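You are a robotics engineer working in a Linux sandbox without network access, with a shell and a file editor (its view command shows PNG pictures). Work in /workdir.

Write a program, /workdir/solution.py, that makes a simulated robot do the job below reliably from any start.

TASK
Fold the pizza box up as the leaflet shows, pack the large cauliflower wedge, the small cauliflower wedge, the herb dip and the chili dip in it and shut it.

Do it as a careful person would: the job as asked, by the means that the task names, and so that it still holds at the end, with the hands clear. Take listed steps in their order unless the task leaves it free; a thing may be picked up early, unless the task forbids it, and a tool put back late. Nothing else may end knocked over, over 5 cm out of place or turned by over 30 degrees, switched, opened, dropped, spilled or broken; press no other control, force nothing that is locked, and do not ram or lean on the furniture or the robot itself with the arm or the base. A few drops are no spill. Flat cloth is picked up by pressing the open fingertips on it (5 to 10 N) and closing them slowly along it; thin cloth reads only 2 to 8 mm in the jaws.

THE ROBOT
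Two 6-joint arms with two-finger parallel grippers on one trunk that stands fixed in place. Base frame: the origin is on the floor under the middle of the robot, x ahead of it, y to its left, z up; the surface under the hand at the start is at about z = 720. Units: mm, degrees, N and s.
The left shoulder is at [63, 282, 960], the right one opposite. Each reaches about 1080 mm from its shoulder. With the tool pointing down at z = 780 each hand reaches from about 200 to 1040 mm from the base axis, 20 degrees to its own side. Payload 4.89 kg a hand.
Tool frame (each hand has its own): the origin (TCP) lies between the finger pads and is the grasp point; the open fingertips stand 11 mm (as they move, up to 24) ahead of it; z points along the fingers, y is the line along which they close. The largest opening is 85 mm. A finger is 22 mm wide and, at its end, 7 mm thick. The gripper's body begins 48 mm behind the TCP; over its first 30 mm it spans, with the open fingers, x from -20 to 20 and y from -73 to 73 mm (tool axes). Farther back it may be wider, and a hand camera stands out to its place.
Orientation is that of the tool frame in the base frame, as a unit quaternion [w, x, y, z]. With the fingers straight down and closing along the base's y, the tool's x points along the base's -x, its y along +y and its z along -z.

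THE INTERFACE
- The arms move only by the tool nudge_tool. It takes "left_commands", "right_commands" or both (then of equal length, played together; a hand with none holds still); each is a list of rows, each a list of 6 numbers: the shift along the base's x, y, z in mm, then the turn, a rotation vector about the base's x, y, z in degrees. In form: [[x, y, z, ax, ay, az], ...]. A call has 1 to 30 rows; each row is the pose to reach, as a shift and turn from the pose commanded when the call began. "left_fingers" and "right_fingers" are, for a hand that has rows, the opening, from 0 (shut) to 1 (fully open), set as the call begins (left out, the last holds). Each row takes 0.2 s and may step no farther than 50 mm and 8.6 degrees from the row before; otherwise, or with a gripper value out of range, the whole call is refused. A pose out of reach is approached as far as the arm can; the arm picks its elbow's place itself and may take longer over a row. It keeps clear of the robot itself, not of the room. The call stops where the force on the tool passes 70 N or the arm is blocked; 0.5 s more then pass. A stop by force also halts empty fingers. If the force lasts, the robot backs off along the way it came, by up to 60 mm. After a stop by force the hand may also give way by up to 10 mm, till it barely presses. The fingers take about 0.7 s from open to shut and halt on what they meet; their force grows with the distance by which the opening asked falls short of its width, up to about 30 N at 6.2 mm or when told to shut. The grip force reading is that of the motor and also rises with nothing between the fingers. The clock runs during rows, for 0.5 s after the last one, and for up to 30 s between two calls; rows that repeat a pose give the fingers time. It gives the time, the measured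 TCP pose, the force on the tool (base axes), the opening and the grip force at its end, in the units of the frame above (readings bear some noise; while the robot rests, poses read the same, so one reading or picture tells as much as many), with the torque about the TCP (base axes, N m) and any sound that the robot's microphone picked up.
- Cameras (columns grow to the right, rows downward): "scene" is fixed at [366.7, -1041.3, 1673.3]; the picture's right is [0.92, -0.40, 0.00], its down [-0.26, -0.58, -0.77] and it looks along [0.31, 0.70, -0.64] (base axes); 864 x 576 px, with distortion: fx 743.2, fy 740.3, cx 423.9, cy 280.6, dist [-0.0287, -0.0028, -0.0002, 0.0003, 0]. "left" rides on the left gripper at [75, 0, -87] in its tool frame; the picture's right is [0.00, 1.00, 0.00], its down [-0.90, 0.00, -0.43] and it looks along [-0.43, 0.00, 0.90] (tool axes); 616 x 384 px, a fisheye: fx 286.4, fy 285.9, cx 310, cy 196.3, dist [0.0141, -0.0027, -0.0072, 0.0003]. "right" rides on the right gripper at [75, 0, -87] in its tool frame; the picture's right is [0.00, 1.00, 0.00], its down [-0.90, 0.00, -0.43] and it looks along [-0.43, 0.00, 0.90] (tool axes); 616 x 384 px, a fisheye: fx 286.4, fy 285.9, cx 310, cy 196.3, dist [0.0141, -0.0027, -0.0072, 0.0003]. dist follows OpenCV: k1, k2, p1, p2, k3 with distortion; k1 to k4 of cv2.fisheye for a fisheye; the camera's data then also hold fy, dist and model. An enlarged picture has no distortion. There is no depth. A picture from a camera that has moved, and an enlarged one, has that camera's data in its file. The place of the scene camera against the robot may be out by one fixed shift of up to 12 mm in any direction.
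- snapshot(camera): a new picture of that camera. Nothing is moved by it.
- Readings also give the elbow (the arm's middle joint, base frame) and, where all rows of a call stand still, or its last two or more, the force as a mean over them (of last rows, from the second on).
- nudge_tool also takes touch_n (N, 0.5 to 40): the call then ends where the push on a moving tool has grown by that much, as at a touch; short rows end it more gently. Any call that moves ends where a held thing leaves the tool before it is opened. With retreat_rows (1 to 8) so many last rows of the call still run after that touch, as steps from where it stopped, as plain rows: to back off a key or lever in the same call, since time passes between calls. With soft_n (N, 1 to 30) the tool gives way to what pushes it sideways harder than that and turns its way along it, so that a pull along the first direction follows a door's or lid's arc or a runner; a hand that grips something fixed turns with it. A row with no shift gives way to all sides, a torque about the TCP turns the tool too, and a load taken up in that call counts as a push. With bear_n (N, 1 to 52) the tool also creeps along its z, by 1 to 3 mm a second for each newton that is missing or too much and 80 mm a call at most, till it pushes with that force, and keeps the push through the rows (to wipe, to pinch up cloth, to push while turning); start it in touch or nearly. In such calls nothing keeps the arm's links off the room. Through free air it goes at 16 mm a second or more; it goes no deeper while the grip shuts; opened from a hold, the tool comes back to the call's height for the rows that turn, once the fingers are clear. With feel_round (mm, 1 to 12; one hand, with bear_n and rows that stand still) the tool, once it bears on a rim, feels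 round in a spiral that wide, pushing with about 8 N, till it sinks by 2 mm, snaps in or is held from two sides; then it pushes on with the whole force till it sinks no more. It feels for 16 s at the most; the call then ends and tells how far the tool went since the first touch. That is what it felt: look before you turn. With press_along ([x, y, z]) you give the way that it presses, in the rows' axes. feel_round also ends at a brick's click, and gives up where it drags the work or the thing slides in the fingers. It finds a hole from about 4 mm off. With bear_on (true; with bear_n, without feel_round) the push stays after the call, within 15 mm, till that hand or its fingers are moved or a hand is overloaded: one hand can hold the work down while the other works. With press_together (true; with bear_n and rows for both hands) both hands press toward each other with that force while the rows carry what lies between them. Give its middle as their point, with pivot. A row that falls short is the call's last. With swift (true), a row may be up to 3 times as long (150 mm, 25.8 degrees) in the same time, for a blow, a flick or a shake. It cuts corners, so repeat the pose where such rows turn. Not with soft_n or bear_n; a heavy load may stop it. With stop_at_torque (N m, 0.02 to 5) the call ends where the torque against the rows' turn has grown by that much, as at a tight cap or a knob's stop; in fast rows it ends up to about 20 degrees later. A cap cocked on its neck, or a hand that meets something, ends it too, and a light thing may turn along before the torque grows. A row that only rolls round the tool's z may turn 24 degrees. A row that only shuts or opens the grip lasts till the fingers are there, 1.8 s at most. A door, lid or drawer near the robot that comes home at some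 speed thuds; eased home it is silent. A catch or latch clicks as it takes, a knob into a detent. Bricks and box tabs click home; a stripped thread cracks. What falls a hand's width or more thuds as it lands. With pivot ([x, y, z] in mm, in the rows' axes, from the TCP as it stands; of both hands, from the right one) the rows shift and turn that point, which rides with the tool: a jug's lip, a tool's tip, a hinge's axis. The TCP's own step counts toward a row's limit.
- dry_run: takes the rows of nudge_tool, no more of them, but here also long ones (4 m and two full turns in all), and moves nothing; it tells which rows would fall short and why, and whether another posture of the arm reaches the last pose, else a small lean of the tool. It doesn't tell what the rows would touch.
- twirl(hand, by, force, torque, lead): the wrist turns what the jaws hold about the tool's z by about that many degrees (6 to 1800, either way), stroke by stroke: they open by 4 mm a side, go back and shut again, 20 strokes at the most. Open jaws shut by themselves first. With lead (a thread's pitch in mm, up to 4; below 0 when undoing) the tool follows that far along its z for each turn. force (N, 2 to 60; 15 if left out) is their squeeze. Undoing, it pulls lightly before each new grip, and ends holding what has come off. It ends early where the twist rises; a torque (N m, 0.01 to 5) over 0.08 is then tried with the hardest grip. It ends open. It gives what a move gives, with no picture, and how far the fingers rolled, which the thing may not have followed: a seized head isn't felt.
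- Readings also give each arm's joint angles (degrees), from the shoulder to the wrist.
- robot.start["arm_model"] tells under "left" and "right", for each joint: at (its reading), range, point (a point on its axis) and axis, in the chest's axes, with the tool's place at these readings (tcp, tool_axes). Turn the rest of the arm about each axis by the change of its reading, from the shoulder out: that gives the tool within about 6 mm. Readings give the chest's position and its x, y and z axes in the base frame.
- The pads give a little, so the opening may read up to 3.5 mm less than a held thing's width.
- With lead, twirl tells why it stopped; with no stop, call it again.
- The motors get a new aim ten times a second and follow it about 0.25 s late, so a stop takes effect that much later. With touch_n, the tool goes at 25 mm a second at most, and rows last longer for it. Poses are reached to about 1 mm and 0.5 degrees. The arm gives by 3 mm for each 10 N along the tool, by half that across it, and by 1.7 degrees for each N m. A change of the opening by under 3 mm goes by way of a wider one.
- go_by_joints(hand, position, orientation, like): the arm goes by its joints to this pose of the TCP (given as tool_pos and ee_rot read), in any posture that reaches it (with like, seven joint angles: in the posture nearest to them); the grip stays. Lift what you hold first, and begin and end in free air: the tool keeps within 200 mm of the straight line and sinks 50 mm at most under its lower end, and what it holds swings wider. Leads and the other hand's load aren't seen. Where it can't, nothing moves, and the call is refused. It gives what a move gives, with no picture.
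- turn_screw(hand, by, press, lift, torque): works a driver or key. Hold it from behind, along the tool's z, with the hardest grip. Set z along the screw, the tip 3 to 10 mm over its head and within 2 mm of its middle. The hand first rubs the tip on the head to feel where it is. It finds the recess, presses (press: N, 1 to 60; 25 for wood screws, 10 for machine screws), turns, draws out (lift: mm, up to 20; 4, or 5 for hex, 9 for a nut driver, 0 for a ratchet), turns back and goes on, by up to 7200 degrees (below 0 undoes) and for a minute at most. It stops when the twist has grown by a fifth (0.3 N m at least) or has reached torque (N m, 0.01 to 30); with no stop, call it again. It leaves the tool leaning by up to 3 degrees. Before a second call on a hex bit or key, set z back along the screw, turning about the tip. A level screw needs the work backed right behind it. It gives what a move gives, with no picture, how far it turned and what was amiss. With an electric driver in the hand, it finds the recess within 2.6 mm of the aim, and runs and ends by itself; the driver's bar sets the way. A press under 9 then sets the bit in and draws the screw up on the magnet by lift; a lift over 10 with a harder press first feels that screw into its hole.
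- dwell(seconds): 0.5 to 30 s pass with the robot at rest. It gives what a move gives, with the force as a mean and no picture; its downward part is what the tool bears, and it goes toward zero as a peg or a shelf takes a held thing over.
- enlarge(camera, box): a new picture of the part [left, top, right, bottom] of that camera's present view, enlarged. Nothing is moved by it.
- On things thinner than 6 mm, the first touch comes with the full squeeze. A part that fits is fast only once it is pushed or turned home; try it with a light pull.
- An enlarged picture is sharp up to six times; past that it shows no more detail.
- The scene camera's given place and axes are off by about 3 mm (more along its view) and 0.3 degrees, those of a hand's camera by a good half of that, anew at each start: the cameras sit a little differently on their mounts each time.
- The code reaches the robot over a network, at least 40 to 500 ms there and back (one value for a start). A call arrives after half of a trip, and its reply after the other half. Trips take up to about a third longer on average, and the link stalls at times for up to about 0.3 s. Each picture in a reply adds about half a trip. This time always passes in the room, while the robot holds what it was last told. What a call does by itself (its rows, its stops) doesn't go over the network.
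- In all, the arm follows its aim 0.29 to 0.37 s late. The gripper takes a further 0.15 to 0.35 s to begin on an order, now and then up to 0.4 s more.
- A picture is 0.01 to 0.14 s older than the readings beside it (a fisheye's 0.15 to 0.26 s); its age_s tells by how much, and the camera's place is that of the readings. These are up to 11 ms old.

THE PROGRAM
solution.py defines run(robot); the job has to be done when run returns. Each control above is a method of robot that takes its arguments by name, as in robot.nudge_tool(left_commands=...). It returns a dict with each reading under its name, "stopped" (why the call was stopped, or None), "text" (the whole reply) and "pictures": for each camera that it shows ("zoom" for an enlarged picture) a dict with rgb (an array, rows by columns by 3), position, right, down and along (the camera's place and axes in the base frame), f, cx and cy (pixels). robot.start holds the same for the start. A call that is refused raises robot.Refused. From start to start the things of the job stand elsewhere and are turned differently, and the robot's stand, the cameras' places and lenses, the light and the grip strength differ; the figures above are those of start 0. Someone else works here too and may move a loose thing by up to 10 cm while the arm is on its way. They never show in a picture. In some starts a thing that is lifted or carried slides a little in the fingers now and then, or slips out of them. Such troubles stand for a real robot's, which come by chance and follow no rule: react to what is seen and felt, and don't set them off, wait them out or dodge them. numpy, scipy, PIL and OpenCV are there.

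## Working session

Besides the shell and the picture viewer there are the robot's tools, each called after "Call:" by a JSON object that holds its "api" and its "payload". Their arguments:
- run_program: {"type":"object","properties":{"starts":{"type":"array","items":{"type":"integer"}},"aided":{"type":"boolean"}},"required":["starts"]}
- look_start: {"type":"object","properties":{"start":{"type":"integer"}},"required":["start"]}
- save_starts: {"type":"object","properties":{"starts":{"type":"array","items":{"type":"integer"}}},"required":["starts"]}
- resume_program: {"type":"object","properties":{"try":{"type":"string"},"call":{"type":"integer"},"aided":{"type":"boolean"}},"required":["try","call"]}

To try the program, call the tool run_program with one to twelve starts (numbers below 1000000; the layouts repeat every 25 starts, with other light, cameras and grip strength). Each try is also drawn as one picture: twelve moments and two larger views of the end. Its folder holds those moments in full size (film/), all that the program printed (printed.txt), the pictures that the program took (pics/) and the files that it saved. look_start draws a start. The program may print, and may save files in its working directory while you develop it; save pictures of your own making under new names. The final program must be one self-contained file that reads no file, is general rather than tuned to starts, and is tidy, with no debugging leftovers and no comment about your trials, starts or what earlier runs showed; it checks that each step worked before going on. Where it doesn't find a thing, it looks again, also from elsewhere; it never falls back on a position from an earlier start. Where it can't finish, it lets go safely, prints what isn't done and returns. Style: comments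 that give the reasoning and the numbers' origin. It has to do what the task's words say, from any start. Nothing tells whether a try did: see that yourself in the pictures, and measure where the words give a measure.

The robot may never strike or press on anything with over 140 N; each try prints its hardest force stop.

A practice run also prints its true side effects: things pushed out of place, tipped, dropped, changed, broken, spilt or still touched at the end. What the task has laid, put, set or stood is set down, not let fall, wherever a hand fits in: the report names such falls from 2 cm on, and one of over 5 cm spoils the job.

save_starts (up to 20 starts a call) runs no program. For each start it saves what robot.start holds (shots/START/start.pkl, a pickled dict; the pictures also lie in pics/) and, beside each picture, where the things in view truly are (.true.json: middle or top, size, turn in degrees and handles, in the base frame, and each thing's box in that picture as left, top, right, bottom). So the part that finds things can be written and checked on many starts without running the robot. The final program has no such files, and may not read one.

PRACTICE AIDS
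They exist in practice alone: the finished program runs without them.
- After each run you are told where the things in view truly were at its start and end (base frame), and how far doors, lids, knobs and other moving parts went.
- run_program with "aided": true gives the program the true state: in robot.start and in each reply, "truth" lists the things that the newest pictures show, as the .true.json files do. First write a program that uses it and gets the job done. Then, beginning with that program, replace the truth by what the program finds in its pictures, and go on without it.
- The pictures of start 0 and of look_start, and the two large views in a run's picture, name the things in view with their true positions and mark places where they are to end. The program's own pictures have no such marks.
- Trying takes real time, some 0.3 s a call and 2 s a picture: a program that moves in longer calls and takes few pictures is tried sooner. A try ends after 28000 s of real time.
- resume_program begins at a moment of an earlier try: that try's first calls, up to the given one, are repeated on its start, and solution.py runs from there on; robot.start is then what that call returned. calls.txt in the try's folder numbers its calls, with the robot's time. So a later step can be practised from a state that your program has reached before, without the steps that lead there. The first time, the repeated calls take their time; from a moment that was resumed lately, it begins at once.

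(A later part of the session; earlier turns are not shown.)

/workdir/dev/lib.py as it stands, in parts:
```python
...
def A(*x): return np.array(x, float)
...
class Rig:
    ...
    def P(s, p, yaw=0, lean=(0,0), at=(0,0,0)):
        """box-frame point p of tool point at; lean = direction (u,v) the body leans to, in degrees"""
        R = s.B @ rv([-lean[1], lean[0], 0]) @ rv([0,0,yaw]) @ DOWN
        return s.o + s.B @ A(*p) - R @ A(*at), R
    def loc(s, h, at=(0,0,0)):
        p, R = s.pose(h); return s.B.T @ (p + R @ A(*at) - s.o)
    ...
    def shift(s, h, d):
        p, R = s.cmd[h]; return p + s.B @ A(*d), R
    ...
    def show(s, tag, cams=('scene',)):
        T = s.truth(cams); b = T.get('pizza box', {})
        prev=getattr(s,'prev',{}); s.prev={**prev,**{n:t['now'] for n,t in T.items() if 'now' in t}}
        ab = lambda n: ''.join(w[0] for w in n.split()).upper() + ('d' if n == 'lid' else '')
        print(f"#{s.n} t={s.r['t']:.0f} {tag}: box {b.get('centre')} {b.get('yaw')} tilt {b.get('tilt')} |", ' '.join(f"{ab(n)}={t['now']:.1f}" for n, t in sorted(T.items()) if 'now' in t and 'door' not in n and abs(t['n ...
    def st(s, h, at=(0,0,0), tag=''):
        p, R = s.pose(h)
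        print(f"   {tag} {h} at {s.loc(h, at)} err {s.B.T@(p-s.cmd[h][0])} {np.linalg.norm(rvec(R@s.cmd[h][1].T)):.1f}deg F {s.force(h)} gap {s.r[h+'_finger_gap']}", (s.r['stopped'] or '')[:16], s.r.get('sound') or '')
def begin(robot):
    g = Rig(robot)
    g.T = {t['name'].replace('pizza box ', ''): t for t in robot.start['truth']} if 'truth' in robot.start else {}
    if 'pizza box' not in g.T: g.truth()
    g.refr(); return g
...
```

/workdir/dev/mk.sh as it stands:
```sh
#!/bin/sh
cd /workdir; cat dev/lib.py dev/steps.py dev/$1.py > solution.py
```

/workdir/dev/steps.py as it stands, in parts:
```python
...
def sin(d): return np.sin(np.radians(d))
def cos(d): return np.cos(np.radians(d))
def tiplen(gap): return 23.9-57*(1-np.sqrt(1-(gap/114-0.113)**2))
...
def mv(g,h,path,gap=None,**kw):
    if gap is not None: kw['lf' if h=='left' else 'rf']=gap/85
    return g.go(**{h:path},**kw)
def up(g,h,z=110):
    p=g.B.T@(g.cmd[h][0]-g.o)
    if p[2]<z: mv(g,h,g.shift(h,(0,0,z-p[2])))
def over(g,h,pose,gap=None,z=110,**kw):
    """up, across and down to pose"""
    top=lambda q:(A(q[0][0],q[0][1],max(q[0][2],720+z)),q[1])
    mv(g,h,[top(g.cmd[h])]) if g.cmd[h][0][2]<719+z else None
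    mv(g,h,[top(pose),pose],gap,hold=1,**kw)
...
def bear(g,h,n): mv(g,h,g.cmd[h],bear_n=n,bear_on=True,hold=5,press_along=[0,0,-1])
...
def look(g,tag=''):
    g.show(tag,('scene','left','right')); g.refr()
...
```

View /workdir/start0/pics/000_scene.png

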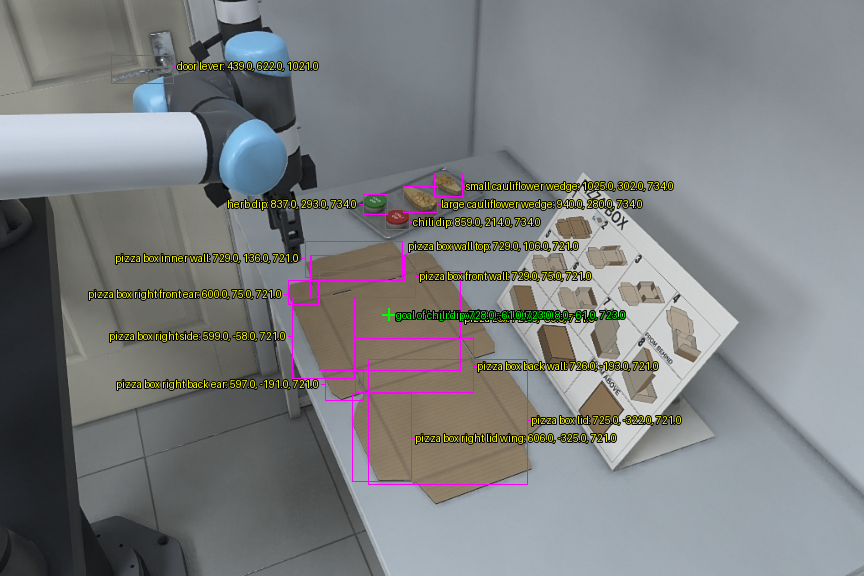

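View /workdir/runs/029_start4/film.png

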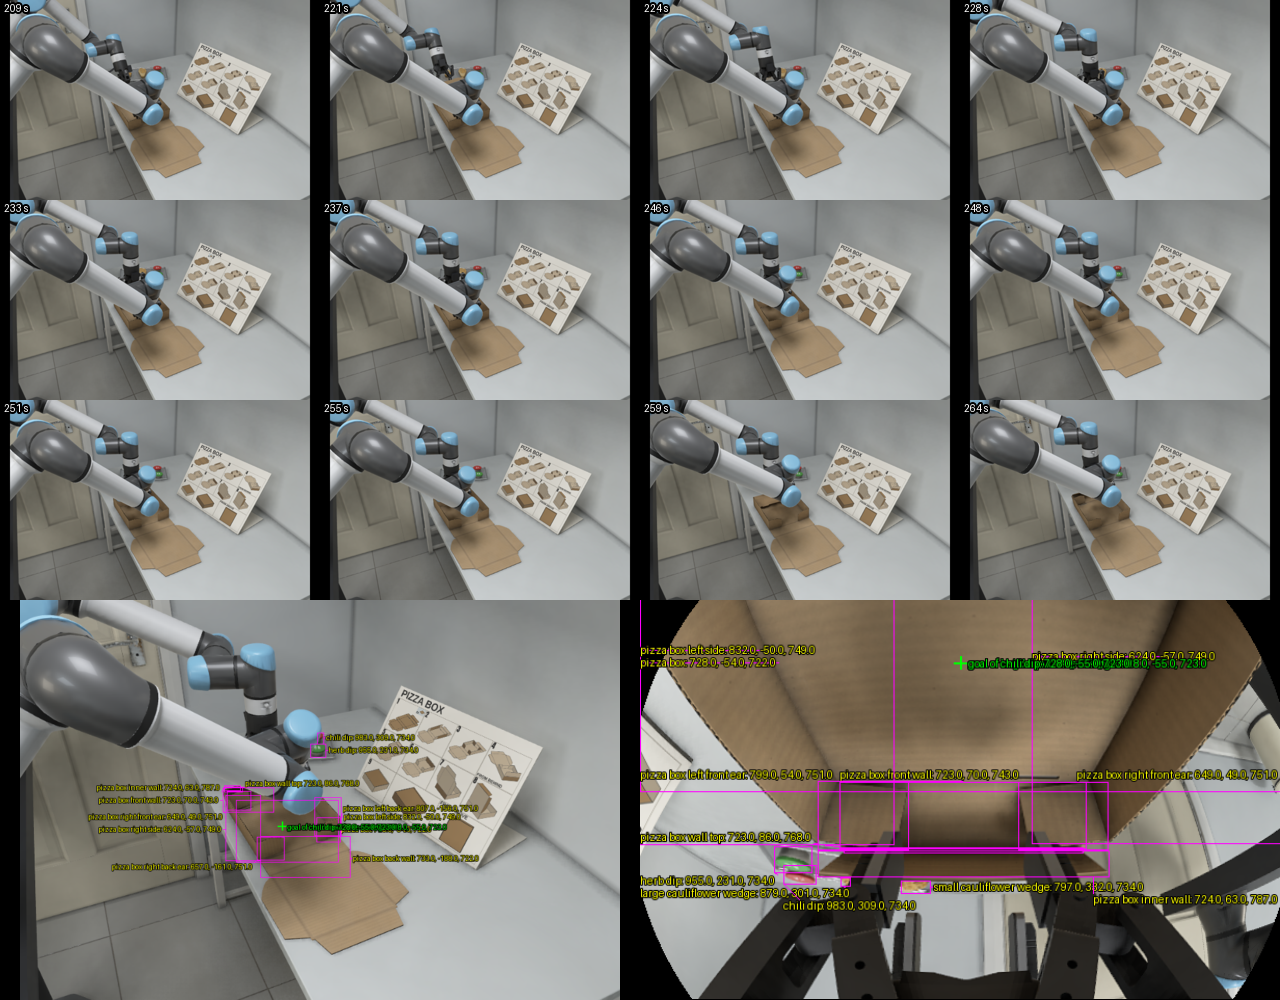

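```bash
cd /workdir; cat runs/028_start4/printed.txt; sed -n '/^def jaws/,$p' runs/028_start4/solution.py; cat dev/cam.py
```

```text
#3 t=212 : box [726.0, -56.0, 721.0] -178.0 tilt 0 | FW=83.1 IW=17.8 LBE=85.0 LFE=88.6 LS=84.9 RBE=87.9 RFE=88.6 RS=84.7 WT=10.6
    left at [-0.4 95.6 72.6] err [-0.4  2.6  2.1] 0.3deg F [0.6 6.6 5.7] gap 85.4  
#7 t=219 top: box [726.0, -56.0, 721.0] -178.0 tilt 0 | FW=91.8 IW=19.0 LFE=108.3 RFE=107.4 WT=15.4
    left at [-0.  89.7 65. ] err [-0.1  1.5  2.9] 0.6deg F [1.8 4.8 9.5] gap 85.9  
#9 t=221 top: box [726.0, -56.0, 721.0] -178.0 tilt 0 | IW=21.8 LFE=112.7 RFE=111.6 WT=45.2
    left at [ 0.  88.8 59.2] err [0.1 1.2 2.9] 0.7deg F [1.9 3.9 8.8] gap 86.1  
#11 t=222 top: box [726.0, -56.0, 721.0] -178.0 tilt 0 | IW=20.9 WT=63.8
#13 t=232 free: box [726.0, -56.0, 721.0] -178.0 tilt 0 | FW=52.4 IW=11.0 LFE=87.4 RFE=86.3 WT=36.3
    left at [ -1.1 114.7  73.9] err [-1.1  1.3 -0.5] 0.5deg F [0.5 3.  1.7] gap 54.7  
#16 t=237 90: box [726.0, -56.0, 721.0] -178.0 tilt 0 | FW=84.8 LFE=88.8 RFE=88.8 WT=38.4
    left at [ -1.3 103.   72.6] err [-1.3  0.7 -0.3] 0.5deg F [1.4 1.1 1.2] gap 54.7  
#18 t=239 41: box [726.0, -56.0, 721.0] -178.0 tilt 0 | FW=89.9 IW=15.4 LFE=93.4 RFE=93.7 WT=51.0
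    left at [-0.4 93.7 66. ] err [-0.4  0.2  0.4] 0.5deg F [-0.3  2.6  4.1] gap 54.7  
#20 t=241 25: box [726.0, -56.0, 721.0] -178.0 tilt 0 | FW=90.9 IW=24.2 LFE=97.8 RFE=97.8 RS=84.9 WT=65.0
    left at [-0.6 89.  52.3] err [-0.6  0.4  1.9] 0.8deg F [-0.2  0.5  5.7] gap 56.5  
#22 t=243 15: box [726.0, -56.0, 721.0] -178.0 tilt 0 | IW=56.8 LFE=94.7 LS=85.6 RFE=94.7 RS=85.6 WT=59.9
    left at [-0.7 92.7 47.5] err [-0.7  0.1 -0.1] 0.4deg F [-1.  -0.1  3.3] gap 42.4  
#25 t=246 42: box [726.0, -56.0, 721.0] -178.0 tilt 0 | FW=87.4 IW=67.9 LFE=89.3 LS=86.4 RFE=89.3 RS=86.4 WT=64.9
    left at [-1.2 95.2 42.9] err [-1.2 -0.4  0.5] 0.8deg F [ 0.2 -3.4  0.2] gap 31.5  
#28 t=250 31: box [726.0, -56.0, 721.0] -178.0 tilt 0 | FW=88.2 IW=84.6
    left at [-0.  99.6 39.8] err [-0.   0.6 -2. ] 0.3deg F [ 0.4 -4.3 -1.2] gap 21.3  
#32 t=254 20: box [726.0, -56.0, 721.0] -178.0 tilt 0 | FW=89.1 IW=101.9 WT=63.7
    left at [  0.3 103.5  39.2] err [ 0.3  0.5 -2.7] 0.2deg F [-0.6 -3.7 -0.6] gap 13.1  
#35 t=258 12: box [726.0, -56.0, 721.0] -178.0 tilt 0 | FW=89.9 IW=111.9 WT=64.8
    left at [  0.2 103.8  39.1] err [ 0.2  0.5 -2.4] 0.1deg F [ 1.2 -3.9 -0.7] gap 9.3  
#38 t=261 0: box [726.0, -56.0, 721.0] -178.0 tilt 0 | IW=115.2
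    left at [  0.2 103.8  39.1] err [0.2 0.5 7.6] 0.2deg F [-3.6  0.9 19. ] gap 9.3  
#40 t=263 down: box [726.0, -56.0, 721.0] -178.0 tilt 0 | 
#45 t=267 end: box [726.0, -56.0, 721.0] -178.0 tilt 0 | FW=52.9 IW=67.9 LFE=87.4 LS=85.0 RFE=86.3 RS=85.1 WT=36.8
done
def jaws(g,O,gap,lean):
    m=A(*O)+gap/2*A(-cos(lean),sin(lean))
    return g.P((0,*m),0,(0,lean),at=(0,0,tiplen(gap)))
def front_roll(g):
    h='left'
    W=lambda t,r:(106.5+r*cos(t)+2.5*sin(t),1.5+r*sin(t)-2.5*cos(t))
    I=lambda t,lean:jaws(g,A(106.5+95*cos(t),1.5+95*sin(t))+54*A(cos(lean),-sin(lean)),54,lean)
    mv(g,h,I(42,48),54,hold=2)
    mv(g,h,[I(55,53),I(70,59),I(85,62),I(97,62),jaws(g,(109.5,41),54,60)],step=12); g.st(h); g.show('90')
    for z,lean in ((40,41),(36,25),(24,15)):
        mv(g,h,jaws(g,(109.5,z),54,lean),turn=4,step=8); g.st(h); g.show(lean)
    for z,gap,lean in ((22,42,11),(18,31,5),(18,20,0),(18,12,0),(18,0,0)):
        mv(g,h,jaws(g,(109 if gap>10 else 103.3,z),gap,lean),turn=5,step=8)
        mv(g,h,g.cmd[h],gap,hold=3); g.st(h); g.show(gap)
    mv(g,h,g.shift(h,(0,0,-10)),step=3); g.st(h); g.show('down')
    mv(g,h,g.cmd[h],45,hold=3); up(g,h); up(g,h)
def run(robot):
    g = begin(robot); look(g)
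    bear(g,'right',40)
    front_top(g)
    front_roll(g); look(g,'end')
    print('done')
import numpy as np, cv2, json
def load(png):
    c=json.load(open(png[:-4]+'.json')); c['rgb']=cv2.imread(png)[:,:,::-1].copy(); return c
def project(c,P):
    P=np.asarray(P,float); d=P-np.array(c['position'])
    x=d@np.array(c['right']); y=d@np.array(c['down']); z=d@np.array(c['along'])
    f=c['f']; fy=c.get('fy',f); m=c.get('model'); k=c.get('dist')
    if m=='fisheye':
        r=np.hypot(x,y)+1e-9; th=np.arctan2(r,z); t2=th*th
        td=th*(1+t2*(k[0]+t2*(k[1]+t2*(k[2]+t2*k[3]))))
        a=x/r*td; b=y/r*td
    else:
        a=x/z; b=y/z
        if k is not None:
            r2=a*a+b*b; s=1+r2*(k[0]+r2*(k[1]+r2*k[4]))
            a,b=a*s+2*k[2]*a*b+k[3]*(r2+2*a*a), b*s+k[2]*(r2+2*b*b)+2*k[3]*a*b
    return np.stack([c['cx']+f*a,c['cy']+fy*b],-1)
def ortho(c,o,yaw,ur,vr,z,s):
    # picture: columns along v, rows along u
    u=np.arange(ur[0],ur[1],1/s); v=np.arange(vr[0],vr[1],1/s)
    V,U=np.meshgrid(v,u); a=np.radians(yaw)
    P=np.stack([o[0]+U*np.cos(a)-V*np.sin(a),o[1]+U*np.sin(a)+V*np.cos(a),U*0+z],-1)
    p=project(c,P).astype(np.float32)
    return cv2.remap(c['rgb'],p[...,0],p[...,1],cv2.INTER_CUBIC)
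```

```bash
cd /workdir; cat > dev/e2.py <<'EOF'
def jaws(g,O,gap,lean):
    m=A(*O)+gap/2*A(-cos(lean),sin(lean))
    return g.P((0,*m),0,(0,lean),at=(0,0,tiplen(gap)))
def straddle(g):
    h='left'
    I=lambda t,lean:jaws(g,A(106.5+95*cos(t),1.5+95*sin(t))+54*A(cos(lean),-sin(lean)),54,lean)
    mv(g,h,[g.shift(h,(0,10,10)),g.shift(h,(0,40,25)),g.shift(h,(0,80,50))],step=20); g.show('rel')
    p=I(60,50)
    mv(g,h,[(p[0]+A(0,30,50),p[1])],54); g.show('pre')
    mv(g,h,p,hold=1); g.show('pre2')
    mv(g,h,[I(70,59),I(85,62),I(97,62),jaws(g,(109.5,41),54,60)],step=12); g.st(h); g.show('90')
    for z,lean in ((40,41),(36,25),(24,15)):
        mv(g,h,jaws(g,(109.5,z),54,lean),turn=4,step=8); g.st(h); g.show(lean)
    for z,gap,lean in ((22,42,11),(18,31,5),(18,20,0),(18,12,0),(18,0,0)):
        mv(g,h,jaws(g,(109 if gap>10 else 103.3,z),gap,lean),turn=5,step=8)
        mv(g,h,g.cmd[h],gap,hold=3); g.st(h); g.show(gap)
    mv(g,h,g.cmd[h],45,hold=3); up(g,h); up(g,h)
def run(robot):
    g = begin(robot); look(g)
    bear(g,'right',40)
    straddle(g); look(g,'end')
    print('done')
EOF
sh dev/mk.sh e2
```

```text
(no output)
```

Call:
{"api": "resume_program", "payload": {"try": "029_start4", "call": 119, "aided": true}}

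```text
start 4: the program ran to its end; ended at 287 s after 44 calls; force stops 0; side effects: pizza box is still touched; picture: runs/030_start4/film.png
truly, at the start (base frame, mm): pizza box middle [739.0, -22.0, 721.0], turned -175.0 degrees; large cauliflower wedge middle [879.0, 301.0, 734.0], turned 70.0 degrees; pizza box inside top [739.0, -24.0, 723.0], turned -175.0 degrees; small cauliflower wedge middle [797.0, 332.0, 734.0], turned -110.0 degrees; herb dip middle [955.0, 231.0, 734.0], turned 70.0 degrees; chili dip middle [983.0, 309.0, 734.0], turned 70.0 degrees; door lever middle [489.0, 672.0, 1021.0], turned to -0.0 degrees (shut 0.0, open 40.0); pizza box right back ear middle [622.0, -166.0, 721.0], turned to 0.0 degrees (shut 90.0, open 0.0); pizza box right side middle [610.0, -34.0, 721.0], turned to 0.0 degrees (shut 90.0, open 0.0); pizza box right lid wing middle [645.0, -299.0, 721.0], turned to 0.0 degrees (shut 90.0, open 0.0); pizza box back wall middle [751.0, -156.0, 721.0], turned to -0.0 degrees (shut 90.0, open 0.0); pizza box inner wall middle [721.0, 172.0, 721.0], turned to 0.0 degrees (shut 90.0, open 0.0); pizza box right front ear middle [598.0, 98.0, 721.0], turned to -0.0 degrees (shut 90.0, open 0.0); pizza box lid middle [763.0, -285.0, 721.0], turned to 0.0 degrees (shut 90.0, open 0.0); pizza box wall top middle [724.0, 142.0, 721.0], turned to -0.0 degrees (shut 90.0, open 0.0); pizza box front wall middle [726.0, 111.0, 721.0], turned to -0.0 degrees (shut 90.0, open 0.0)
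truly, at the end (base frame, mm): pizza box middle [727.0, -55.0, 721.0], turned -178.0 degrees; large cauliflower wedge middle [879.0, 301.0, 734.0], turned 70.0 degrees; pizza box inside top [727.0, -57.0, 723.0], turned -178.0 degrees; small cauliflower wedge middle [797.0, 332.0, 734.0], turned -110.0 degrees; herb dip middle [955.0, 231.0, 734.0], turned 70.0 degrees; chili dip middle [983.0, 309.0, 734.0], turned 70.0 degrees; pizza box inner wall middle [722.0, 60.0, 785.0], turned to 39.8 degrees (shut 90.0, open 0.0); pizza box wall top middle [721.0, 84.0, 768.0], turned to 57.0 degrees (shut 90.0, open 0.0); pizza box back wall middle [732.0, -189.0, 722.0], turned to 0.2 degrees (shut 90.0, open 0.0); pizza box front wall middle [722.0, 69.0, 743.0], turned to 51.6 degrees (shut 90.0, open 0.0); pizza box right back ear middle [656.0, -162.0, 751.0], turned to 87.8 degrees (shut 90.0, open 0.0); pizza box left back ear middle [806.0, -158.0, 751.0], turned to 85.0 degrees (shut 90.0, open 0.0); pizza box left front ear middle [797.0, 52.0, 751.0], turned to 87.4 degrees (shut 90.0, open 0.0); pizza box right front ear middle [648.0, 47.0, 751.0], turned to 86.3 degrees (shut 90.0, open 0.0); pizza box right side middle [623.0, -59.0, 749.0], turned to 85.1 degrees (shut 90.0, open 0.0); pizza box left side middle [831.0, -51.0, 749.0], turned to 85.0 degrees (shut 90.0, open 0.0)
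truly, parts that move: door lever turns from 0 (shut) to 40 (open) degrees: -0 at the start, -0 to -0 on the way, -0 at the end; pizza box right back ear turns from 90 (shut) to 0 (open) degrees: 0 at the start, 0 to 87.9 on the way, 87.8 at the end; pizza box right side turns from 90 (shut) to 0 (open) degrees: 0 at the start, 0 to 90 on the way, 85.1 at the end; pizza box right lid wing turns from 90 (shut) to 0 (open) degrees: 0 at the start, 0 to 0 on the way, 0 at the end; pizza box back wall turns from 90 (shut) to 0 (open) degrees: -0 at the start, -0 to 0.2 on the way, 0.2 at the end; pizza box inner wall turns from 90 (shut) to 0 (open) degrees: 0 at the start, 0 to 70 on the way, 39.8 at the end; pizza box right front ear turns from 90 (shut) to 0 (open) degrees: -0 at the start, -0 to 115.4 on the way, 86.3 at the end; pizza box lid turns from 90 (shut) to 0 (open) degrees: 0 at the start, -0.3 to 0 on the way, -0.3 at the end
#3 t=237 : box [726.0, -56.0, 721.0] -178.0 tilt 0 | FW=90.7 IW=9.9 LBE=85.0 LFE=97.8 LS=89.7 RBE=87.9 RFE=97.7 RS=89.7 WT=88.4
#7 t=243 rel: box [726.0, -56.0, 721.0] -178.0 tilt 0 | FW=51.3 IW=11.1 LFE=87.4 LS=85.0 RFE=86.3 RS=85.1 WT=51.6
#9 t=247 pre: box [726.0, -56.0, 721.0] -178.0 tilt 0 | 
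#11 t=249 pre2: box [726.0, -56.0, 721.0] -178.0 tilt 0 | 
    left at [ -0.2 114.3  74.2] err [-0.2  0.9 -0.2] 0.3deg F [0.6 1.7 0.4] gap 54.8  
#13 t=252 90: box [726.0, -56.0, 721.0] -178.0 tilt 0 | FW=85.1 LFE=88.9 RFE=88.9
    left at [  0.3 102.5  73.1] err [0.3 0.2 0.2] 0.3deg F [0.6 1.4 0.1] gap 54.2  
#15 t=254 41: box [726.0, -56.0, 721.0] -178.0 tilt 0 | FW=86.8 IW=11.9 LFE=89.7 RFE=89.9 WT=59.0
    left at [ 0.3 94.1 66.5] err [0.3 0.6 0.9] 0.4deg F [1.7 0.3 2.1] gap 54.2  
#17 t=256 25: box [726.0, -56.0, 721.0] -178.0 tilt 0 | FW=87.9 IW=17.6 LFE=93.9 LS=86.0 RFE=94.0 RS=86.0 WT=73.7
    left at [ 1.  87.7 50. ] err [ 1.  -0.9 -0.4] 0.6deg F [-0.9  0.5  2.5] gap 54.9  
#19 t=258 15: box [726.0, -56.0, 721.0] -178.0 tilt 0 | FW=90.5 IW=27.7 LS=88.8 RS=88.8 WT=85.9
    left at [-0.3 91.5 46.4] err [-0.3 -1.1 -1.2] 0.2deg F [-0.6 -2.2  2.2] gap 43.7  
#22 t=261 42: box [726.0, -56.0, 721.0] -178.0 tilt 0 | FW=88.0 IW=35.0 LFE=89.7 LS=89.7 RFE=89.7 RS=89.7 WT=94.6
    left at [-0.4 94.9 41.3] err [-0.4 -0.7 -1.1] 0.4deg F [ 1.5 -4.1  0.5] gap 31.4  
#26 t=266 31: box [726.0, -56.0, 721.0] -178.0 tilt 0 | IW=51.0 WT=97.0
    left at [-0.5 97.9 42. ] err [-0.5 -1.1  0.2] 0.6deg F [ 0.6 -8.2  0.5] gap 22.8  
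#30 t=270 20: box [726.0, -56.0, 721.0] -178.0 tilt 0 | IW=63.7
STOP stopped in row 1 (left hand): the held thing left the tool; the commanded pose is now the measured one
    left at [-0.6 98.5 42.3] err [0.  0.1 0. ] 0.3deg F [ 0.2 -2.7  0.8] gap 22.1  
#36 t=278 12: box [727.0, -55.0, 721.0] -178.0 tilt 0 | IW=68.3 WT=93.2
    left at [-0.5 98.8 42.4] err [-0.5 -4.5  0.9] 0.9deg F [ -1.2 -13.1   1.8] gap 21.5  
#39 t=281 0: box [727.0, -55.0, 721.0] -178.0 tilt 0 | IW=70.0 WT=92.1
#44 t=286 end: box [727.0, -55.0, 721.0] -178.0 tilt 0 | FW=51.6 IW=39.8 LFE=87.4 LS=85.0 RFE=86.3 RS=85.1 WT=57.0
done
```

```bash
cd /workdir; tail -22 runs/030_start4/calls.txt; ls runs/030_start4/pics | grep png | tail -8; cat > dev/e2.py <<'EOF'
def zoom(g,cam,p,half):
    import json
    s=g.robot.snapshot(camera=cam)['pictures'][cam]
    d=g.o+g.B@A(*p)-A(*s['position']); x,y,z=d@A(*s['right']),d@A(*s['down']),d@A(*s['along'])
    r=np.hypot(x,y); th=np.arctan2(r,z) if cam!='scene' else r/z
    c=A(s['cx'],s['cy'])+s['f']*th*A(x,y)/r
    H,W=s['rgb'].shape[:2]
    g.robot.enlarge(camera=cam,box=[int(max(0,c[0]-half)),int(max(0,c[1]-half)),int(min(W,c[0]+half)),int(min(H,c[1]+half))])
def run(robot):
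    g = begin(robot); look(g)
    zoom(g,'right',(75,90,15),60); zoom(g,'right',(-75,90,15),60)
    zoom(g,'left',(-75,100,40),70)
    print('done')
EOF
sh dev/mk.sh e2
```

```text
142 262.6 s nudge_tool
143 263.8 s nudge_tool
144 265.8 s nudge_tool
145 266.0 s snapshot
146 267.2 s nudge_tool
147 268.2 s nudge_tool
148 270.3 s nudge_tool
149 270.5 s snapshot
150 271.9 s nudge_tool
151 273.3 s nudge_tool
152 274.7 s nudge_tool
153 276.1 s nudge_tool
154 278.2 s nudge_tool
155 278.4 s snapshot
156 279.6 s nudge_tool
157 281.3 s nudge_tool
158 281.5 s snapshot
159 284.1 s nudge_tool
160 285.5 s nudge_tool
161 285.7 s snapshot
162 286.1 s snapshot
163 286.4 s snapshot
173_scene.png
177_scene.png
181_scene.png
187_scene.png
190_scene.png
193_scene.png
194_left.png
195_right.png
```

Call:
{"api": "resume_program", "payload": {"try": "030_start4", "call": 158, "aided": true}}

```text
start 4: the program ran to its end; ended at 284 s after 9 calls; force stops 0; side effects: pizza box is still touched; pizza box front is still touched; pizza box inner is still touched; picture: runs/031_start4/film.png
truly, at the start (base frame, mm): pizza box middle [739.0, -22.0, 721.0], turned -175.0 degrees; large cauliflower wedge middle [879.0, 301.0, 734.0], turned 70.0 degrees; pizza box inside top [739.0, -24.0, 723.0], turned -175.0 degrees; small cauliflower wedge middle [797.0, 332.0, 734.0], turned -110.0 degrees; herb dip middle [955.0, 231.0, 734.0], turned 70.0 degrees; chili dip middle [983.0, 309.0, 734.0], turned 70.0 degrees; door lever middle [489.0, 672.0, 1021.0], turned to -0.0 degrees (shut 0.0, open 40.0); pizza box right back ear middle [622.0, -166.0, 721.0], turned to 0.0 degrees (shut 90.0, open 0.0); pizza box right side middle [610.0, -34.0, 721.0], turned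 to 0.0 degrees (shut 90.0, open 0.0); pizza box right lid wing middle [645.0, -299.0, 721.0], turned to 0.0 degrees (shut 90.0, open 0.0); pizza box back wall middle [751.0, -156.0, 721.0], turned to -0.0 degrees (shut 90.0, open 0.0); pizza box inner wall middle [721.0, 172.0, 721.0], turned to 0.0 degrees (shut 90.0, open 0.0); pizza box right front ear middle [598.0, 98.0, 721.0], turned to -0.0 degrees (shut 90.0, open 0.0); pizza box lid middle [763.0, -285.0, 721.0], turned to 0.0 degrees (shut 90.0, open 0.0); pizza box wall top middle [724.0, 142.0, 721.0], turned to -0.0 degrees (shut 90.0, open 0.0); pizza box front wall middle [726.0, 111.0, 721.0], turned to -0.0 degrees (shut 90.0, open 0.0)
truly, at the end (base frame, mm): pizza box middle [727.0, -55.0, 721.0], turned -178.0 degrees; large cauliflower wedge middle [879.0, 301.0, 734.0], turned 70.0 degrees; pizza box inside top [727.0, -57.0, 723.0], turned -178.0 degrees; small cauliflower wedge middle [797.0, 332.0, 734.0], turned -110.0 degrees; herb dip middle [955.0, 231.0, 734.0], turned 70.0 degrees; chili dip middle [983.0, 309.0, 734.0], turned 70.0 degrees; pizza box inner wall middle [723.0, 37.0, 751.0], turned to 73.2 degrees (shut 90.0, open 0.0); pizza box wall top middle [722.0, 49.0, 777.0], turned to 89.8 degrees (shut 90.0, open 0.0); pizza box front wall middle [722.0, 52.0, 749.0], turned to 88.9 degrees (shut 90.0, open 0.0); pizza box right front ear middle [650.0, 45.0, 749.0], turned to 89.5 degrees (shut 90.0, open 0.0); pizza box back wall middle [732.0, -189.0, 722.0], turned to 0.2 degrees (shut 90.0, open 0.0); pizza box right back ear middle [659.0, -162.0, 749.0], turned to 87.8 degrees (shut 90.0, open 0.0); pizza box left back ear middle [803.0, -158.0, 749.0], turned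 to 85.0 degrees (shut 90.0, open 0.0); pizza box right side middle [625.0, -59.0, 749.0], turned to 89.9 degrees (shut 90.0, open 0.0); pizza box left side middle [828.0, -51.0, 749.0], turned to 89.9 degrees (shut 90.0, open 0.0); pizza box lid middle [737.0, -318.0, 722.0], turned to -0.3 degrees (shut 90.0, open 0.0)
truly, parts that move: door lever turns from 0 (shut) to 40 (open) degrees: -0 at the start, -0 to -0 on the way, -0 at the end; pizza box right back ear turns from 90 (shut) to 0 (open) degrees: 0 at the start, 0 to 87.9 on the way, 87.8 at the end; pizza box right side turns from 90 (shut) to 0 (open) degrees: 0 at the start, 0 to 90 on the way, 89.9 at the end; pizza box right lid wing turns from 90 (shut) to 0 (open) degrees: 0 at the start, 0 to 0 on the way, 0 at the end; pizza box back wall turns from 90 (shut) to 0 (open) degrees: -0 at the start, -0 to 0.2 on the way, 0.2 at the end; pizza box inner wall turns from 90 (shut) to 0 (open) degrees: 0 at the start, 0 to 73.2 on the way, 73.2 at the end; pizza box right front ear turns from 90 (shut) to 0 (open) degrees: -0 at the start, -0 to 97.7 on the way, 89.5 at the end; pizza box lid turns from 90 (shut) to 0 (open) degrees: 0 at the start, -0.3 to 0 on the way, -0.3 at the end
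#3 t=282 : box [727.0, -55.0, 721.0] -178.0 tilt 0 | FW=88.9 IW=71.0 LBE=85.0 LFE=89.6 LS=89.9 RBE=87.8 RFE=89.6 RS=89.9 WT=91.3
done
```

```bash
cd /workdir; ls runs/031_start4/pics | grep png; python3 -c "
import cv2,glob,numpy as np
fs=sorted(glob.glob('runs/031_start4/pics/*zoom*.png')); print(fs)
im=[cv2.imread(f) for f in fs]; print([i.shape for i in im])
im=[cv2.resize(i,(600,600)) for i in im]
cv2.imwrite('/tmp/a.png',np.hstack(im))"
```

```text
195_scene.png
196_scene.png
197_left.png
198_right.png
199_right.png
200_zoom.png
201_right.png
202_zoom.png
203_left.png
204_zoom.png
['runs/031_start4/pics/200_zoom.png', 'runs/031_start4/pics/202_zoom.png', 'runs/031_start4/pics/204_zoom.png']
[(616, 616, 3), (616, 616, 3), (616, 616, 3)]
```

View /tmp/a.png

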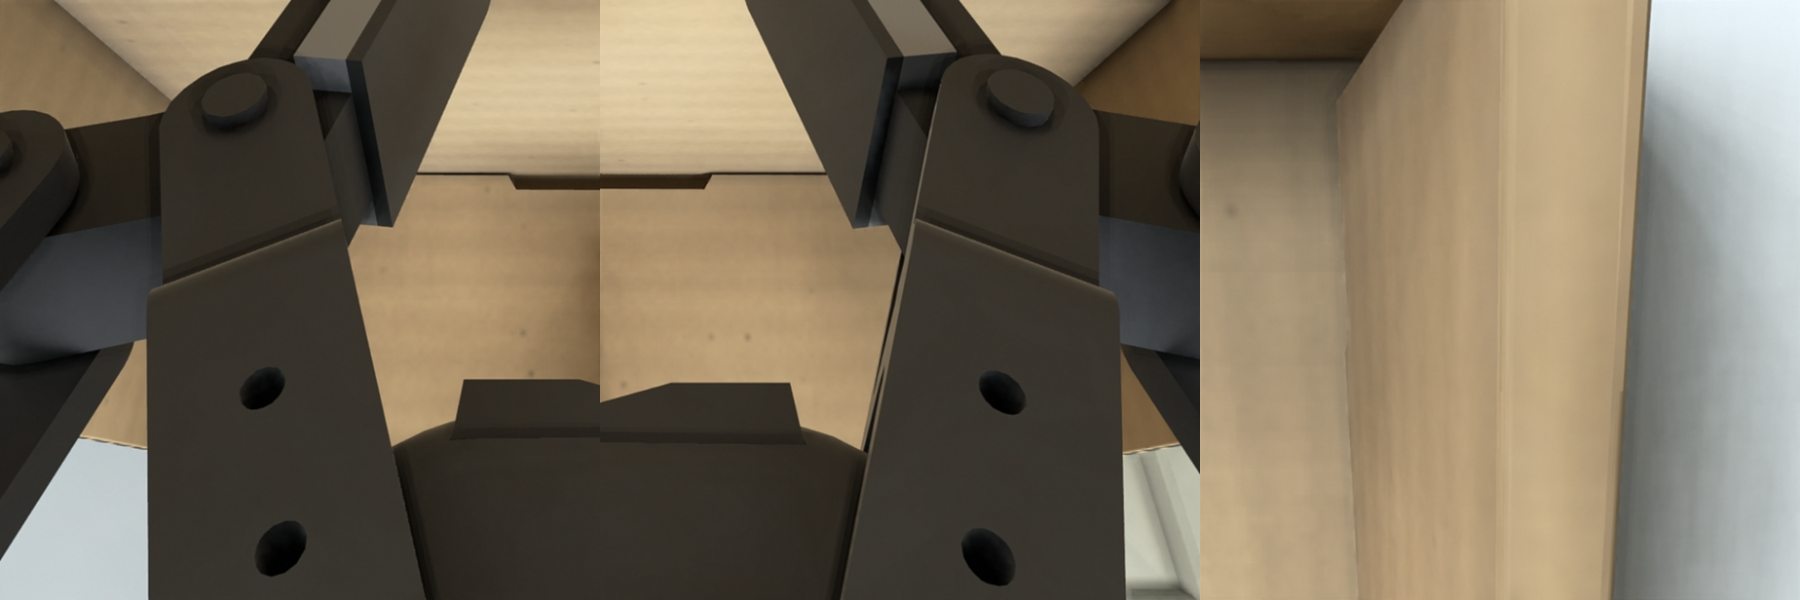

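```bash
cd /workdir; cat > dev/e2.py <<'EOF'
def run(robot):
    g = begin(robot); look(g); h='left'
    g.open['left']=0
    for i in range(8):
        g.r=g.robot.dwell(seconds=2); g.st(h); g.show(i)
    p=g.loc(h)
    mv(g,h,g.shift(h,(0,103.3-p[1],0)),step=2,hold=5); g.st(h); g.show('mid')
    mv(g,h,g.cmd[h],45,hold=3); g.show('open'); up(g,h); up(g,h); look(g,'end')
    print('done')
EOF
sh dev/mk.sh e2
```

```text
(no output)
```

Call:
{"api": "resume_program", "payload": {"try": "030_start4", "call": 158, "aided": true}}

```text
start 4: the program ran to its end; ended at 314 s after 27 calls; force stops 0; side effects: pizza box is still touched; picture: runs/032_start4/film.png
truly, at the start (base frame, mm): pizza box middle [739.0, -22.0, 721.0], turned -175.0 degrees; large cauliflower wedge middle [879.0, 301.0, 734.0], turned 70.0 degrees; pizza box inside top [739.0, -24.0, 723.0], turned -175.0 degrees; small cauliflower wedge middle [797.0, 332.0, 734.0], turned -110.0 degrees; herb dip middle [955.0, 231.0, 734.0], turned 70.0 degrees; chili dip middle [983.0, 309.0, 734.0], turned 70.0 degrees; door lever middle [489.0, 672.0, 1021.0], turned to -0.0 degrees (shut 0.0, open 40.0); pizza box right back ear middle [622.0, -166.0, 721.0], turned to 0.0 degrees (shut 90.0, open 0.0); pizza box right side middle [610.0, -34.0, 721.0], turned to 0.0 degrees (shut 90.0, open 0.0); pizza box right lid wing middle [645.0, -299.0, 721.0], turned to 0.0 degrees (shut 90.0, open 0.0); pizza box back wall middle [751.0, -156.0, 721.0], turned to -0.0 degrees (shut 90.0, open 0.0); pizza box inner wall middle [721.0, 172.0, 721.0], turned to 0.0 degrees (shut 90.0, open 0.0); pizza box right front ear middle [598.0, 98.0, 721.0], turned to -0.0 degrees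 (shut 90.0, open 0.0); pizza box lid middle [763.0, -285.0, 721.0], turned to 0.0 degrees (shut 90.0, open 0.0); pizza box wall top middle [724.0, 142.0, 721.0], turned to -0.0 degrees (shut 90.0, open 0.0); pizza box front wall middle [726.0, 111.0, 721.0], turned to -0.0 degrees (shut 90.0, open 0.0)
truly, at the end (base frame, mm): pizza box middle [727.0, -55.0, 721.0], turned -178.0 degrees; large cauliflower wedge middle [879.0, 301.0, 734.0], turned 70.0 degrees; pizza box inside top [727.0, -57.0, 723.0], turned -178.0 degrees; small cauliflower wedge middle [797.0, 332.0, 734.0], turned -110.0 degrees; herb dip middle [955.0, 231.0, 734.0], turned 70.0 degrees; chili dip middle [983.0, 309.0, 734.0], turned 70.0 degrees; pizza box wall top middle [723.0, 48.0, 777.0], turned to 75.8 degrees (shut 90.0, open 0.0); pizza box inner wall middle [723.0, 45.0, 751.0], turned to 103.2 degrees (shut 90.0, open 0.0); pizza box front wall middle [723.0, 52.0, 749.0], turned to 89.7 degrees (shut 90.0, open 0.0); pizza box back wall middle [733.0, -189.0, 722.0], turned to 0.3 degrees (shut 90.0, open 0.0); pizza box right back ear middle [659.0, -162.0, 750.0], turned to 87.8 degrees (shut 90.0, open 0.0); pizza box left back ear middle [804.0, -158.0, 750.0], turned to 84.9 degrees (shut 90.0, open 0.0); pizza box right side middle [625.0, -59.0, 749.0], turned to 88.5 degrees (shut 90.0, open 0.0); pizza box left side middle [829.0, -51.0, 749.0], turned to 88.5 degrees (shut 90.0, open 0.0); pizza box lid middle [738.0, -318.0, 722.0], turned to -0.3 degrees (shut 90.0, open 0.0); pizza box right lid wing middle [619.0, -327.0, 722.0], turned to 0.1 degrees (shut 90.0, open 0.0)
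truly, parts that move: door lever turns from 0 (shut) to 40 (open) degrees: -0 at the start, -0 to -0 on the way, -0 at the end; pizza box right back ear turns from 90 (shut) to 0 (open) degrees: 0 at the start, 0 to 87.8 on the way, 87.8 at the end; pizza box right side turns from 90 (shut) to 0 (open) degrees: 0 at the start, 0 to 89.9 on the way, 88.5 at the end; pizza box right lid wing turns from 90 (shut) to 0 (open) degrees: 0 at the start, 0 to 0.1 on the way, 0.1 at the end; pizza box back wall turns from 90 (shut) to 0 (open) degrees: -0 at the start, -0 to 0.3 on the way, 0.3 at the end; pizza box inner wall turns from 90 (shut) to 0 (open) degrees: 0 at the start, 0 to 109.4 on the way, 103.2 at the end; pizza box right front ear turns from 90 (shut) to 0 (open) degrees: -0 at the start, -0 to 89.6 on the way, 89.6 at the end; pizza box lid turns from 90 (shut) to 0 (open) degrees: 0 at the start, -0.3 to 0 on the way, -0.3 at the end
#3 t=282 : box [727.0, -55.0, 721.0] -178.0 tilt 0 | FW=88.9 IW=71.0 LBE=85.0 LS=89.9 RBE=87.8 RFE=89.6 RS=89.9 WT=91.3
    left at [-1.5 99.  42.7] err [0.1 1.1 0.2] 0.0deg F [ -0.5 -11.    2.2] gap 19.8  
#4 t=285 0: box [727.0, -55.0, 721.0] -178.0 tilt 0 | IW=77.1 WT=87.2
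    left at [-1.6 99.4 42.8] err [0.1 1.5 0.3] 0.2deg F [-0.5 -9.9  1.7] gap 19.2  
#5 t=288 1: box [727.0, -55.0, 721.0] -178.0 tilt 0 | IW=80.7 WT=84.7
    left at [-1.5 99.4 42.8] err [0.2 1.5 0.3] 0.3deg F [-1.5 -9.1  2.6] gap 19.0  
#6 t=291 2: box [727.0, -55.0, 721.0] -178.0 tilt 0 | IW=83.9 WT=82.6
    left at [-1.5 99.7 42.9] err [0.2 1.8 0.4] 0.5deg F [-1.8 -6.6  1.7] gap 18.5  
#7 t=294 3: box [727.0, -55.0, 721.0] -178.0 tilt 0 | IW=86.8 WT=80.7
    left at [ -1.4 100.3  42.7] err [0.3 2.4 0.2] 0.5deg F [ 0.3 -6.6  2.8] gap 17.5  
#8 t=297 4: box [727.0, -55.0, 721.0] -178.0 tilt 0 | IW=89.1 WT=79.2
    left at [ -1.4 100.5  42.8] err [0.3 2.6 0.3] 0.6deg F [ 0.2 -6.4  1.6] gap 17.2  
#9 t=300 5: box [727.0, -55.0, 721.0] -178.0 tilt 0 | IW=90.7 WT=78.1
    left at [ -1.4 101.2  43. ] err [0.3 3.3 0.5] 0.6deg F [-1.6 -3.6  3.7] gap 15.1  
#10 t=303 6: box [727.0, -55.0, 721.0] -178.0 tilt 0 | IW=99.1 LS=89.1 RS=89.1 WT=73.1
    left at [ -1.2 103.   43.1] err [0.5 5.1 0.6] 1.2deg F [-0.8  0.9  3.1] gap 10.6  
#11 t=306 7: box [727.0, -55.0, 721.0] -178.0 tilt 0 | FW=89.9 IW=109.4 LS=88.3 RS=88.3 WT=69.4
    left at [ -1.2 103.3  43.1] err [0.5 5.1 0.6] 1.3deg F [-1.1  2.4  3.5] gap 9.3  
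#13 t=309 mid: box [727.0, -55.0, 721.0] -178.0 tilt 0 | WT=70.9
#15 t=311 open: box [727.0, -55.0, 721.0] -178.0 tilt 0 | IW=104.3 WT=74.7
#19 t=313 end: box [727.0, -55.0, 721.0] -178.0 tilt 0 | IW=103.3 WT=75.8
done
```

```bash
cd /workdir; tail -2 runs/032_start4/calls.txt; cat > dev/e2.py <<'EOF'
def run(robot):
    g = begin(robot); look(g); h='left'
    at=(0,0,tiplen(70))
    over(g,h,g.P((0,103.5,72),-90,(0,0),at=at),70)
    mv(g,h,g.shift(h,(0,0,-20)),touch_n=3,step=3); g.st(h,at)
    for n in (15,25,35,45):
        bear(g,h,n); g.st(h,at); g.show(n); 
        if 'ound' in g.r['text'] or 'click' in g.r['text']: print(g.r['text'][-300:])
    print(list(g.r.keys()))
    g.r=g.robot.dwell(seconds=6)
    up(g,h); up(g,h); look(g,'end')
    g.r=g.robot.dwell(seconds=10); look(g,'end')
    print('done')
EOF
sh dev/mk.sh e2
```

```text
184 313.7 s snapshot
185 314.0 s snapshot
```

Call:
{"api": "resume_program", "payload": {"try": "032_start4", "call": 184, "aided": true}}

```text
start 4: the program ran to its end; ended at 352 s after 23 calls; force stops 0; side effects: pizza box is still touched; picture: runs/033_start4/film.png
truly, at the start (base frame, mm): pizza box middle [739.0, -22.0, 721.0], turned -175.0 degrees; large cauliflower wedge middle [879.0, 301.0, 734.0], turned 70.0 degrees; pizza box inside top [739.0, -24.0, 723.0], turned -175.0 degrees; small cauliflower wedge middle [797.0, 332.0, 734.0], turned -110.0 degrees; herb dip middle [955.0, 231.0, 734.0], turned 70.0 degrees; chili dip middle [983.0, 309.0, 734.0], turned 70.0 degrees; door lever middle [489.0, 672.0, 1021.0], turned to -0.0 degrees (shut 0.0, open 40.0); pizza box right back ear middle [622.0, -166.0, 721.0], turned to 0.0 degrees (shut 90.0, open 0.0); pizza box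 right side middle [610.0, -34.0, 721.0], turned to 0.0 degrees (shut 90.0, open 0.0); pizza box right lid wing middle [645.0, -299.0, 721.0], turned to 0.0 degrees (shut 90.0, open 0.0); pizza box back wall middle [751.0, -156.0, 721.0], turned to -0.0 degrees (shut 90.0, open 0.0); pizza box inner wall middle [721.0, 172.0, 721.0], turned to 0.0 degrees (shut 90.0, open 0.0); pizza box right front ear middle [598.0, 98.0, 721.0], turned to -0.0 degrees (shut 90.0, open 0.0); pizza box lid middle [763.0, -285.0, 721.0], turned to 0.0 degrees (shut 90.0, open 0.0); pizza box wall top middle [724.0, 142.0, 721.0], turned to -0.0 degrees (shut 90.0, open 0.0); pizza box front wall middle [726.0, 111.0, 721.0], turned to -0.0 degrees (shut 90.0, open 0.0)
truly, at the end (base frame, mm): pizza box middle [728.0, -55.0, 721.0], turned -178.0 degrees; large cauliflower wedge middle [879.0, 301.0, 734.0], turned 70.0 degrees; pizza box inside top [728.0, -57.0, 723.0], turned -178.0 degrees; herb dip middle [955.0, 231.0, 734.0], turned 70.0 degrees; chili dip middle [983.0, 309.0, 734.0], turned 70.0 degrees; pizza box wall top middle [723.0, 48.0, 776.0], turned to 92.0 degrees (shut 90.0, open 0.0); pizza box inner wall middle [724.0, 44.0, 749.0], turned to 87.3 degrees (shut 90.0, open 0.0); pizza box front wall middle [723.0, 52.0, 749.0], turned to 89.5 degrees (shut 90.0, open 0.0); pizza box back wall middle [733.0, -189.0, 722.0], turned to 0.3 degrees (shut 90.0, open 0.0); pizza box right back ear middle [660.0, -162.0, 749.0], turned to 87.8 degrees (shut 90.0, open 0.0); pizza box left back ear middle [804.0, -158.0, 749.0], turned to 84.9 degrees (shut 90.0, open 0.0); pizza box right side middle [626.0, -59.0, 749.0], turned to 89.5 degrees (shut 90.0, open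 0.0); pizza box left side middle [829.0, -51.0, 749.0], turned to 89.5 degrees (shut 90.0, open 0.0); pizza box lid middle [739.0, -318.0, 722.0], turned to -0.3 degrees (shut 90.0, open 0.0); pizza box right lid wing middle [620.0, -327.0, 722.0], turned to 0.1 degrees (shut 90.0, open 0.0); pizza box left lid wing middle [858.0, -317.0, 722.0], turned to 0.1 degrees (shut 90.0, open 0.0)
truly, parts that move: door lever turns from 0 (shut) to 40 (open) degrees: -0 at the start, -0 to -0 on the way, -0 at the end; pizza box right back ear turns from 90 (shut) to 0 (open) degrees: 0 at the start, 0 to 87.8 on the way, 87.8 at the end; pizza box right side turns from 90 (shut) to 0 (open) degrees: 0 at the start, 0 to 89.9 on the way, 89.5 at the end; pizza box right lid wing turns from 90 (shut) to 0 (open) degrees: 0 at the start, 0 to 0.1 on the way, 0.1 at the end; pizza box back wall turns from 90 (shut) to 0 (open) degrees: -0 at the start, -0 to 0.3 on the way, 0.3 at the end; pizza box inner wall turns from 90 (shut) to 0 (open) degrees: 0 at the start, 0 to 109.4 on the way, 87.3 at the end; pizza box right front ear turns from 90 (shut) to 0 (open) degrees: -0 at the start, -0 to 89.6 on the way, 89.6 at the end; pizza box lid turns from 90 (shut) to 0 (open) degrees: 0 at the start, -0.3 to 0 on the way, -0.3 at the end
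#3 t=314 : box [727.0, -55.0, 721.0] -178.0 tilt 0 | FW=89.7 IW=103.2 LBE=84.9 LS=88.5 RBE=87.8 RS=88.5 WT=75.9
    left at [  1.4 102.7  59. ] err [0. 0. 0.] 0.0deg F [-0.4 -0.4  0.8] gap 70.8 stopped in row 7 
    left at [  2.1 102.1  57.3] err [0. 0. 0.] 0.0deg F [-1.2  0.2 15.9] gap 72.8  
#7 t=322 15: box [727.0, -55.0, 721.0] -178.0 tilt 0 | IW=96.6 WT=82.6
5.7
right_joint angles: [6.7, 48.8, 0.0, 87.7, 139.3, 64.6, -84.6]
right_elbow: [375.3, -373.7, 1241.1]
left joints allow a turn about the tool's z of: [100.0, -240.0]
chest position: [-1.3, 0.2, 960.1]
chest axes: [[1.0, 0.0, 0.0015], [0.0, 1.0, -0.0002], [-0.0015, 0.0002, 1.0]]
heard: click, click
    left at [  2.5 101.9  55.6] err [0. 0. 0.] 0.0deg F [-2.7 -0.2 24.6] gap 75.7  
#9 t=325 25: box [727.0, -55.0, 721.0] -178.0 tilt 0 | IW=91.6 WT=87.7
    left at [  2.3 101.5  53.6] err [0. 0. 0.] 0.0deg F [-5.7  0.6 35. ] gap 79.2  
#11 t=327 35: box [727.0, -55.0, 721.0] -178.0 tilt 0 | IW=89.6 WT=89.6
    left at [  1.9 101.5  48.9] err [0. 0. 0.] 0.0deg F [-8.4  2.1 44.9] gap 88.0  
#13 t=330 45: box [727.0, -55.0, 721.0] -178.0 tilt 0 | IW=88.4 WT=90.8
['stopped', 'text', 't', 'left_tool_pos', 'left_ee_rot', 'left_contact_force', 'left_mean force', 'left_still pressing with', 'left_wrist_torque', 'left_finger_gap', 'left_grasp_force', 'left_joint angles', 'left_elbow', 'right_tool_pos', 'right_ee_rot', 'right_contact_force', 'right_mean force', 'right_still pressing with', 'right_wrist_torque', 'right_finger_gap', 'right_grasp_force', 'right_joint angles', 'right_elbow', "left joints allow a turn about the tool's z of", 'chest position', 'chest axes', 'truth', 'pictures']
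#18 t=339 end: box [728.0, -55.0, 721.0] -178.0 tilt 0 | FW=89.5 IW=87.2 WT=92.0
#21 t=351 end: box [728.0, -55.0, 721.0] -178.0 tilt 0 | 
done
```

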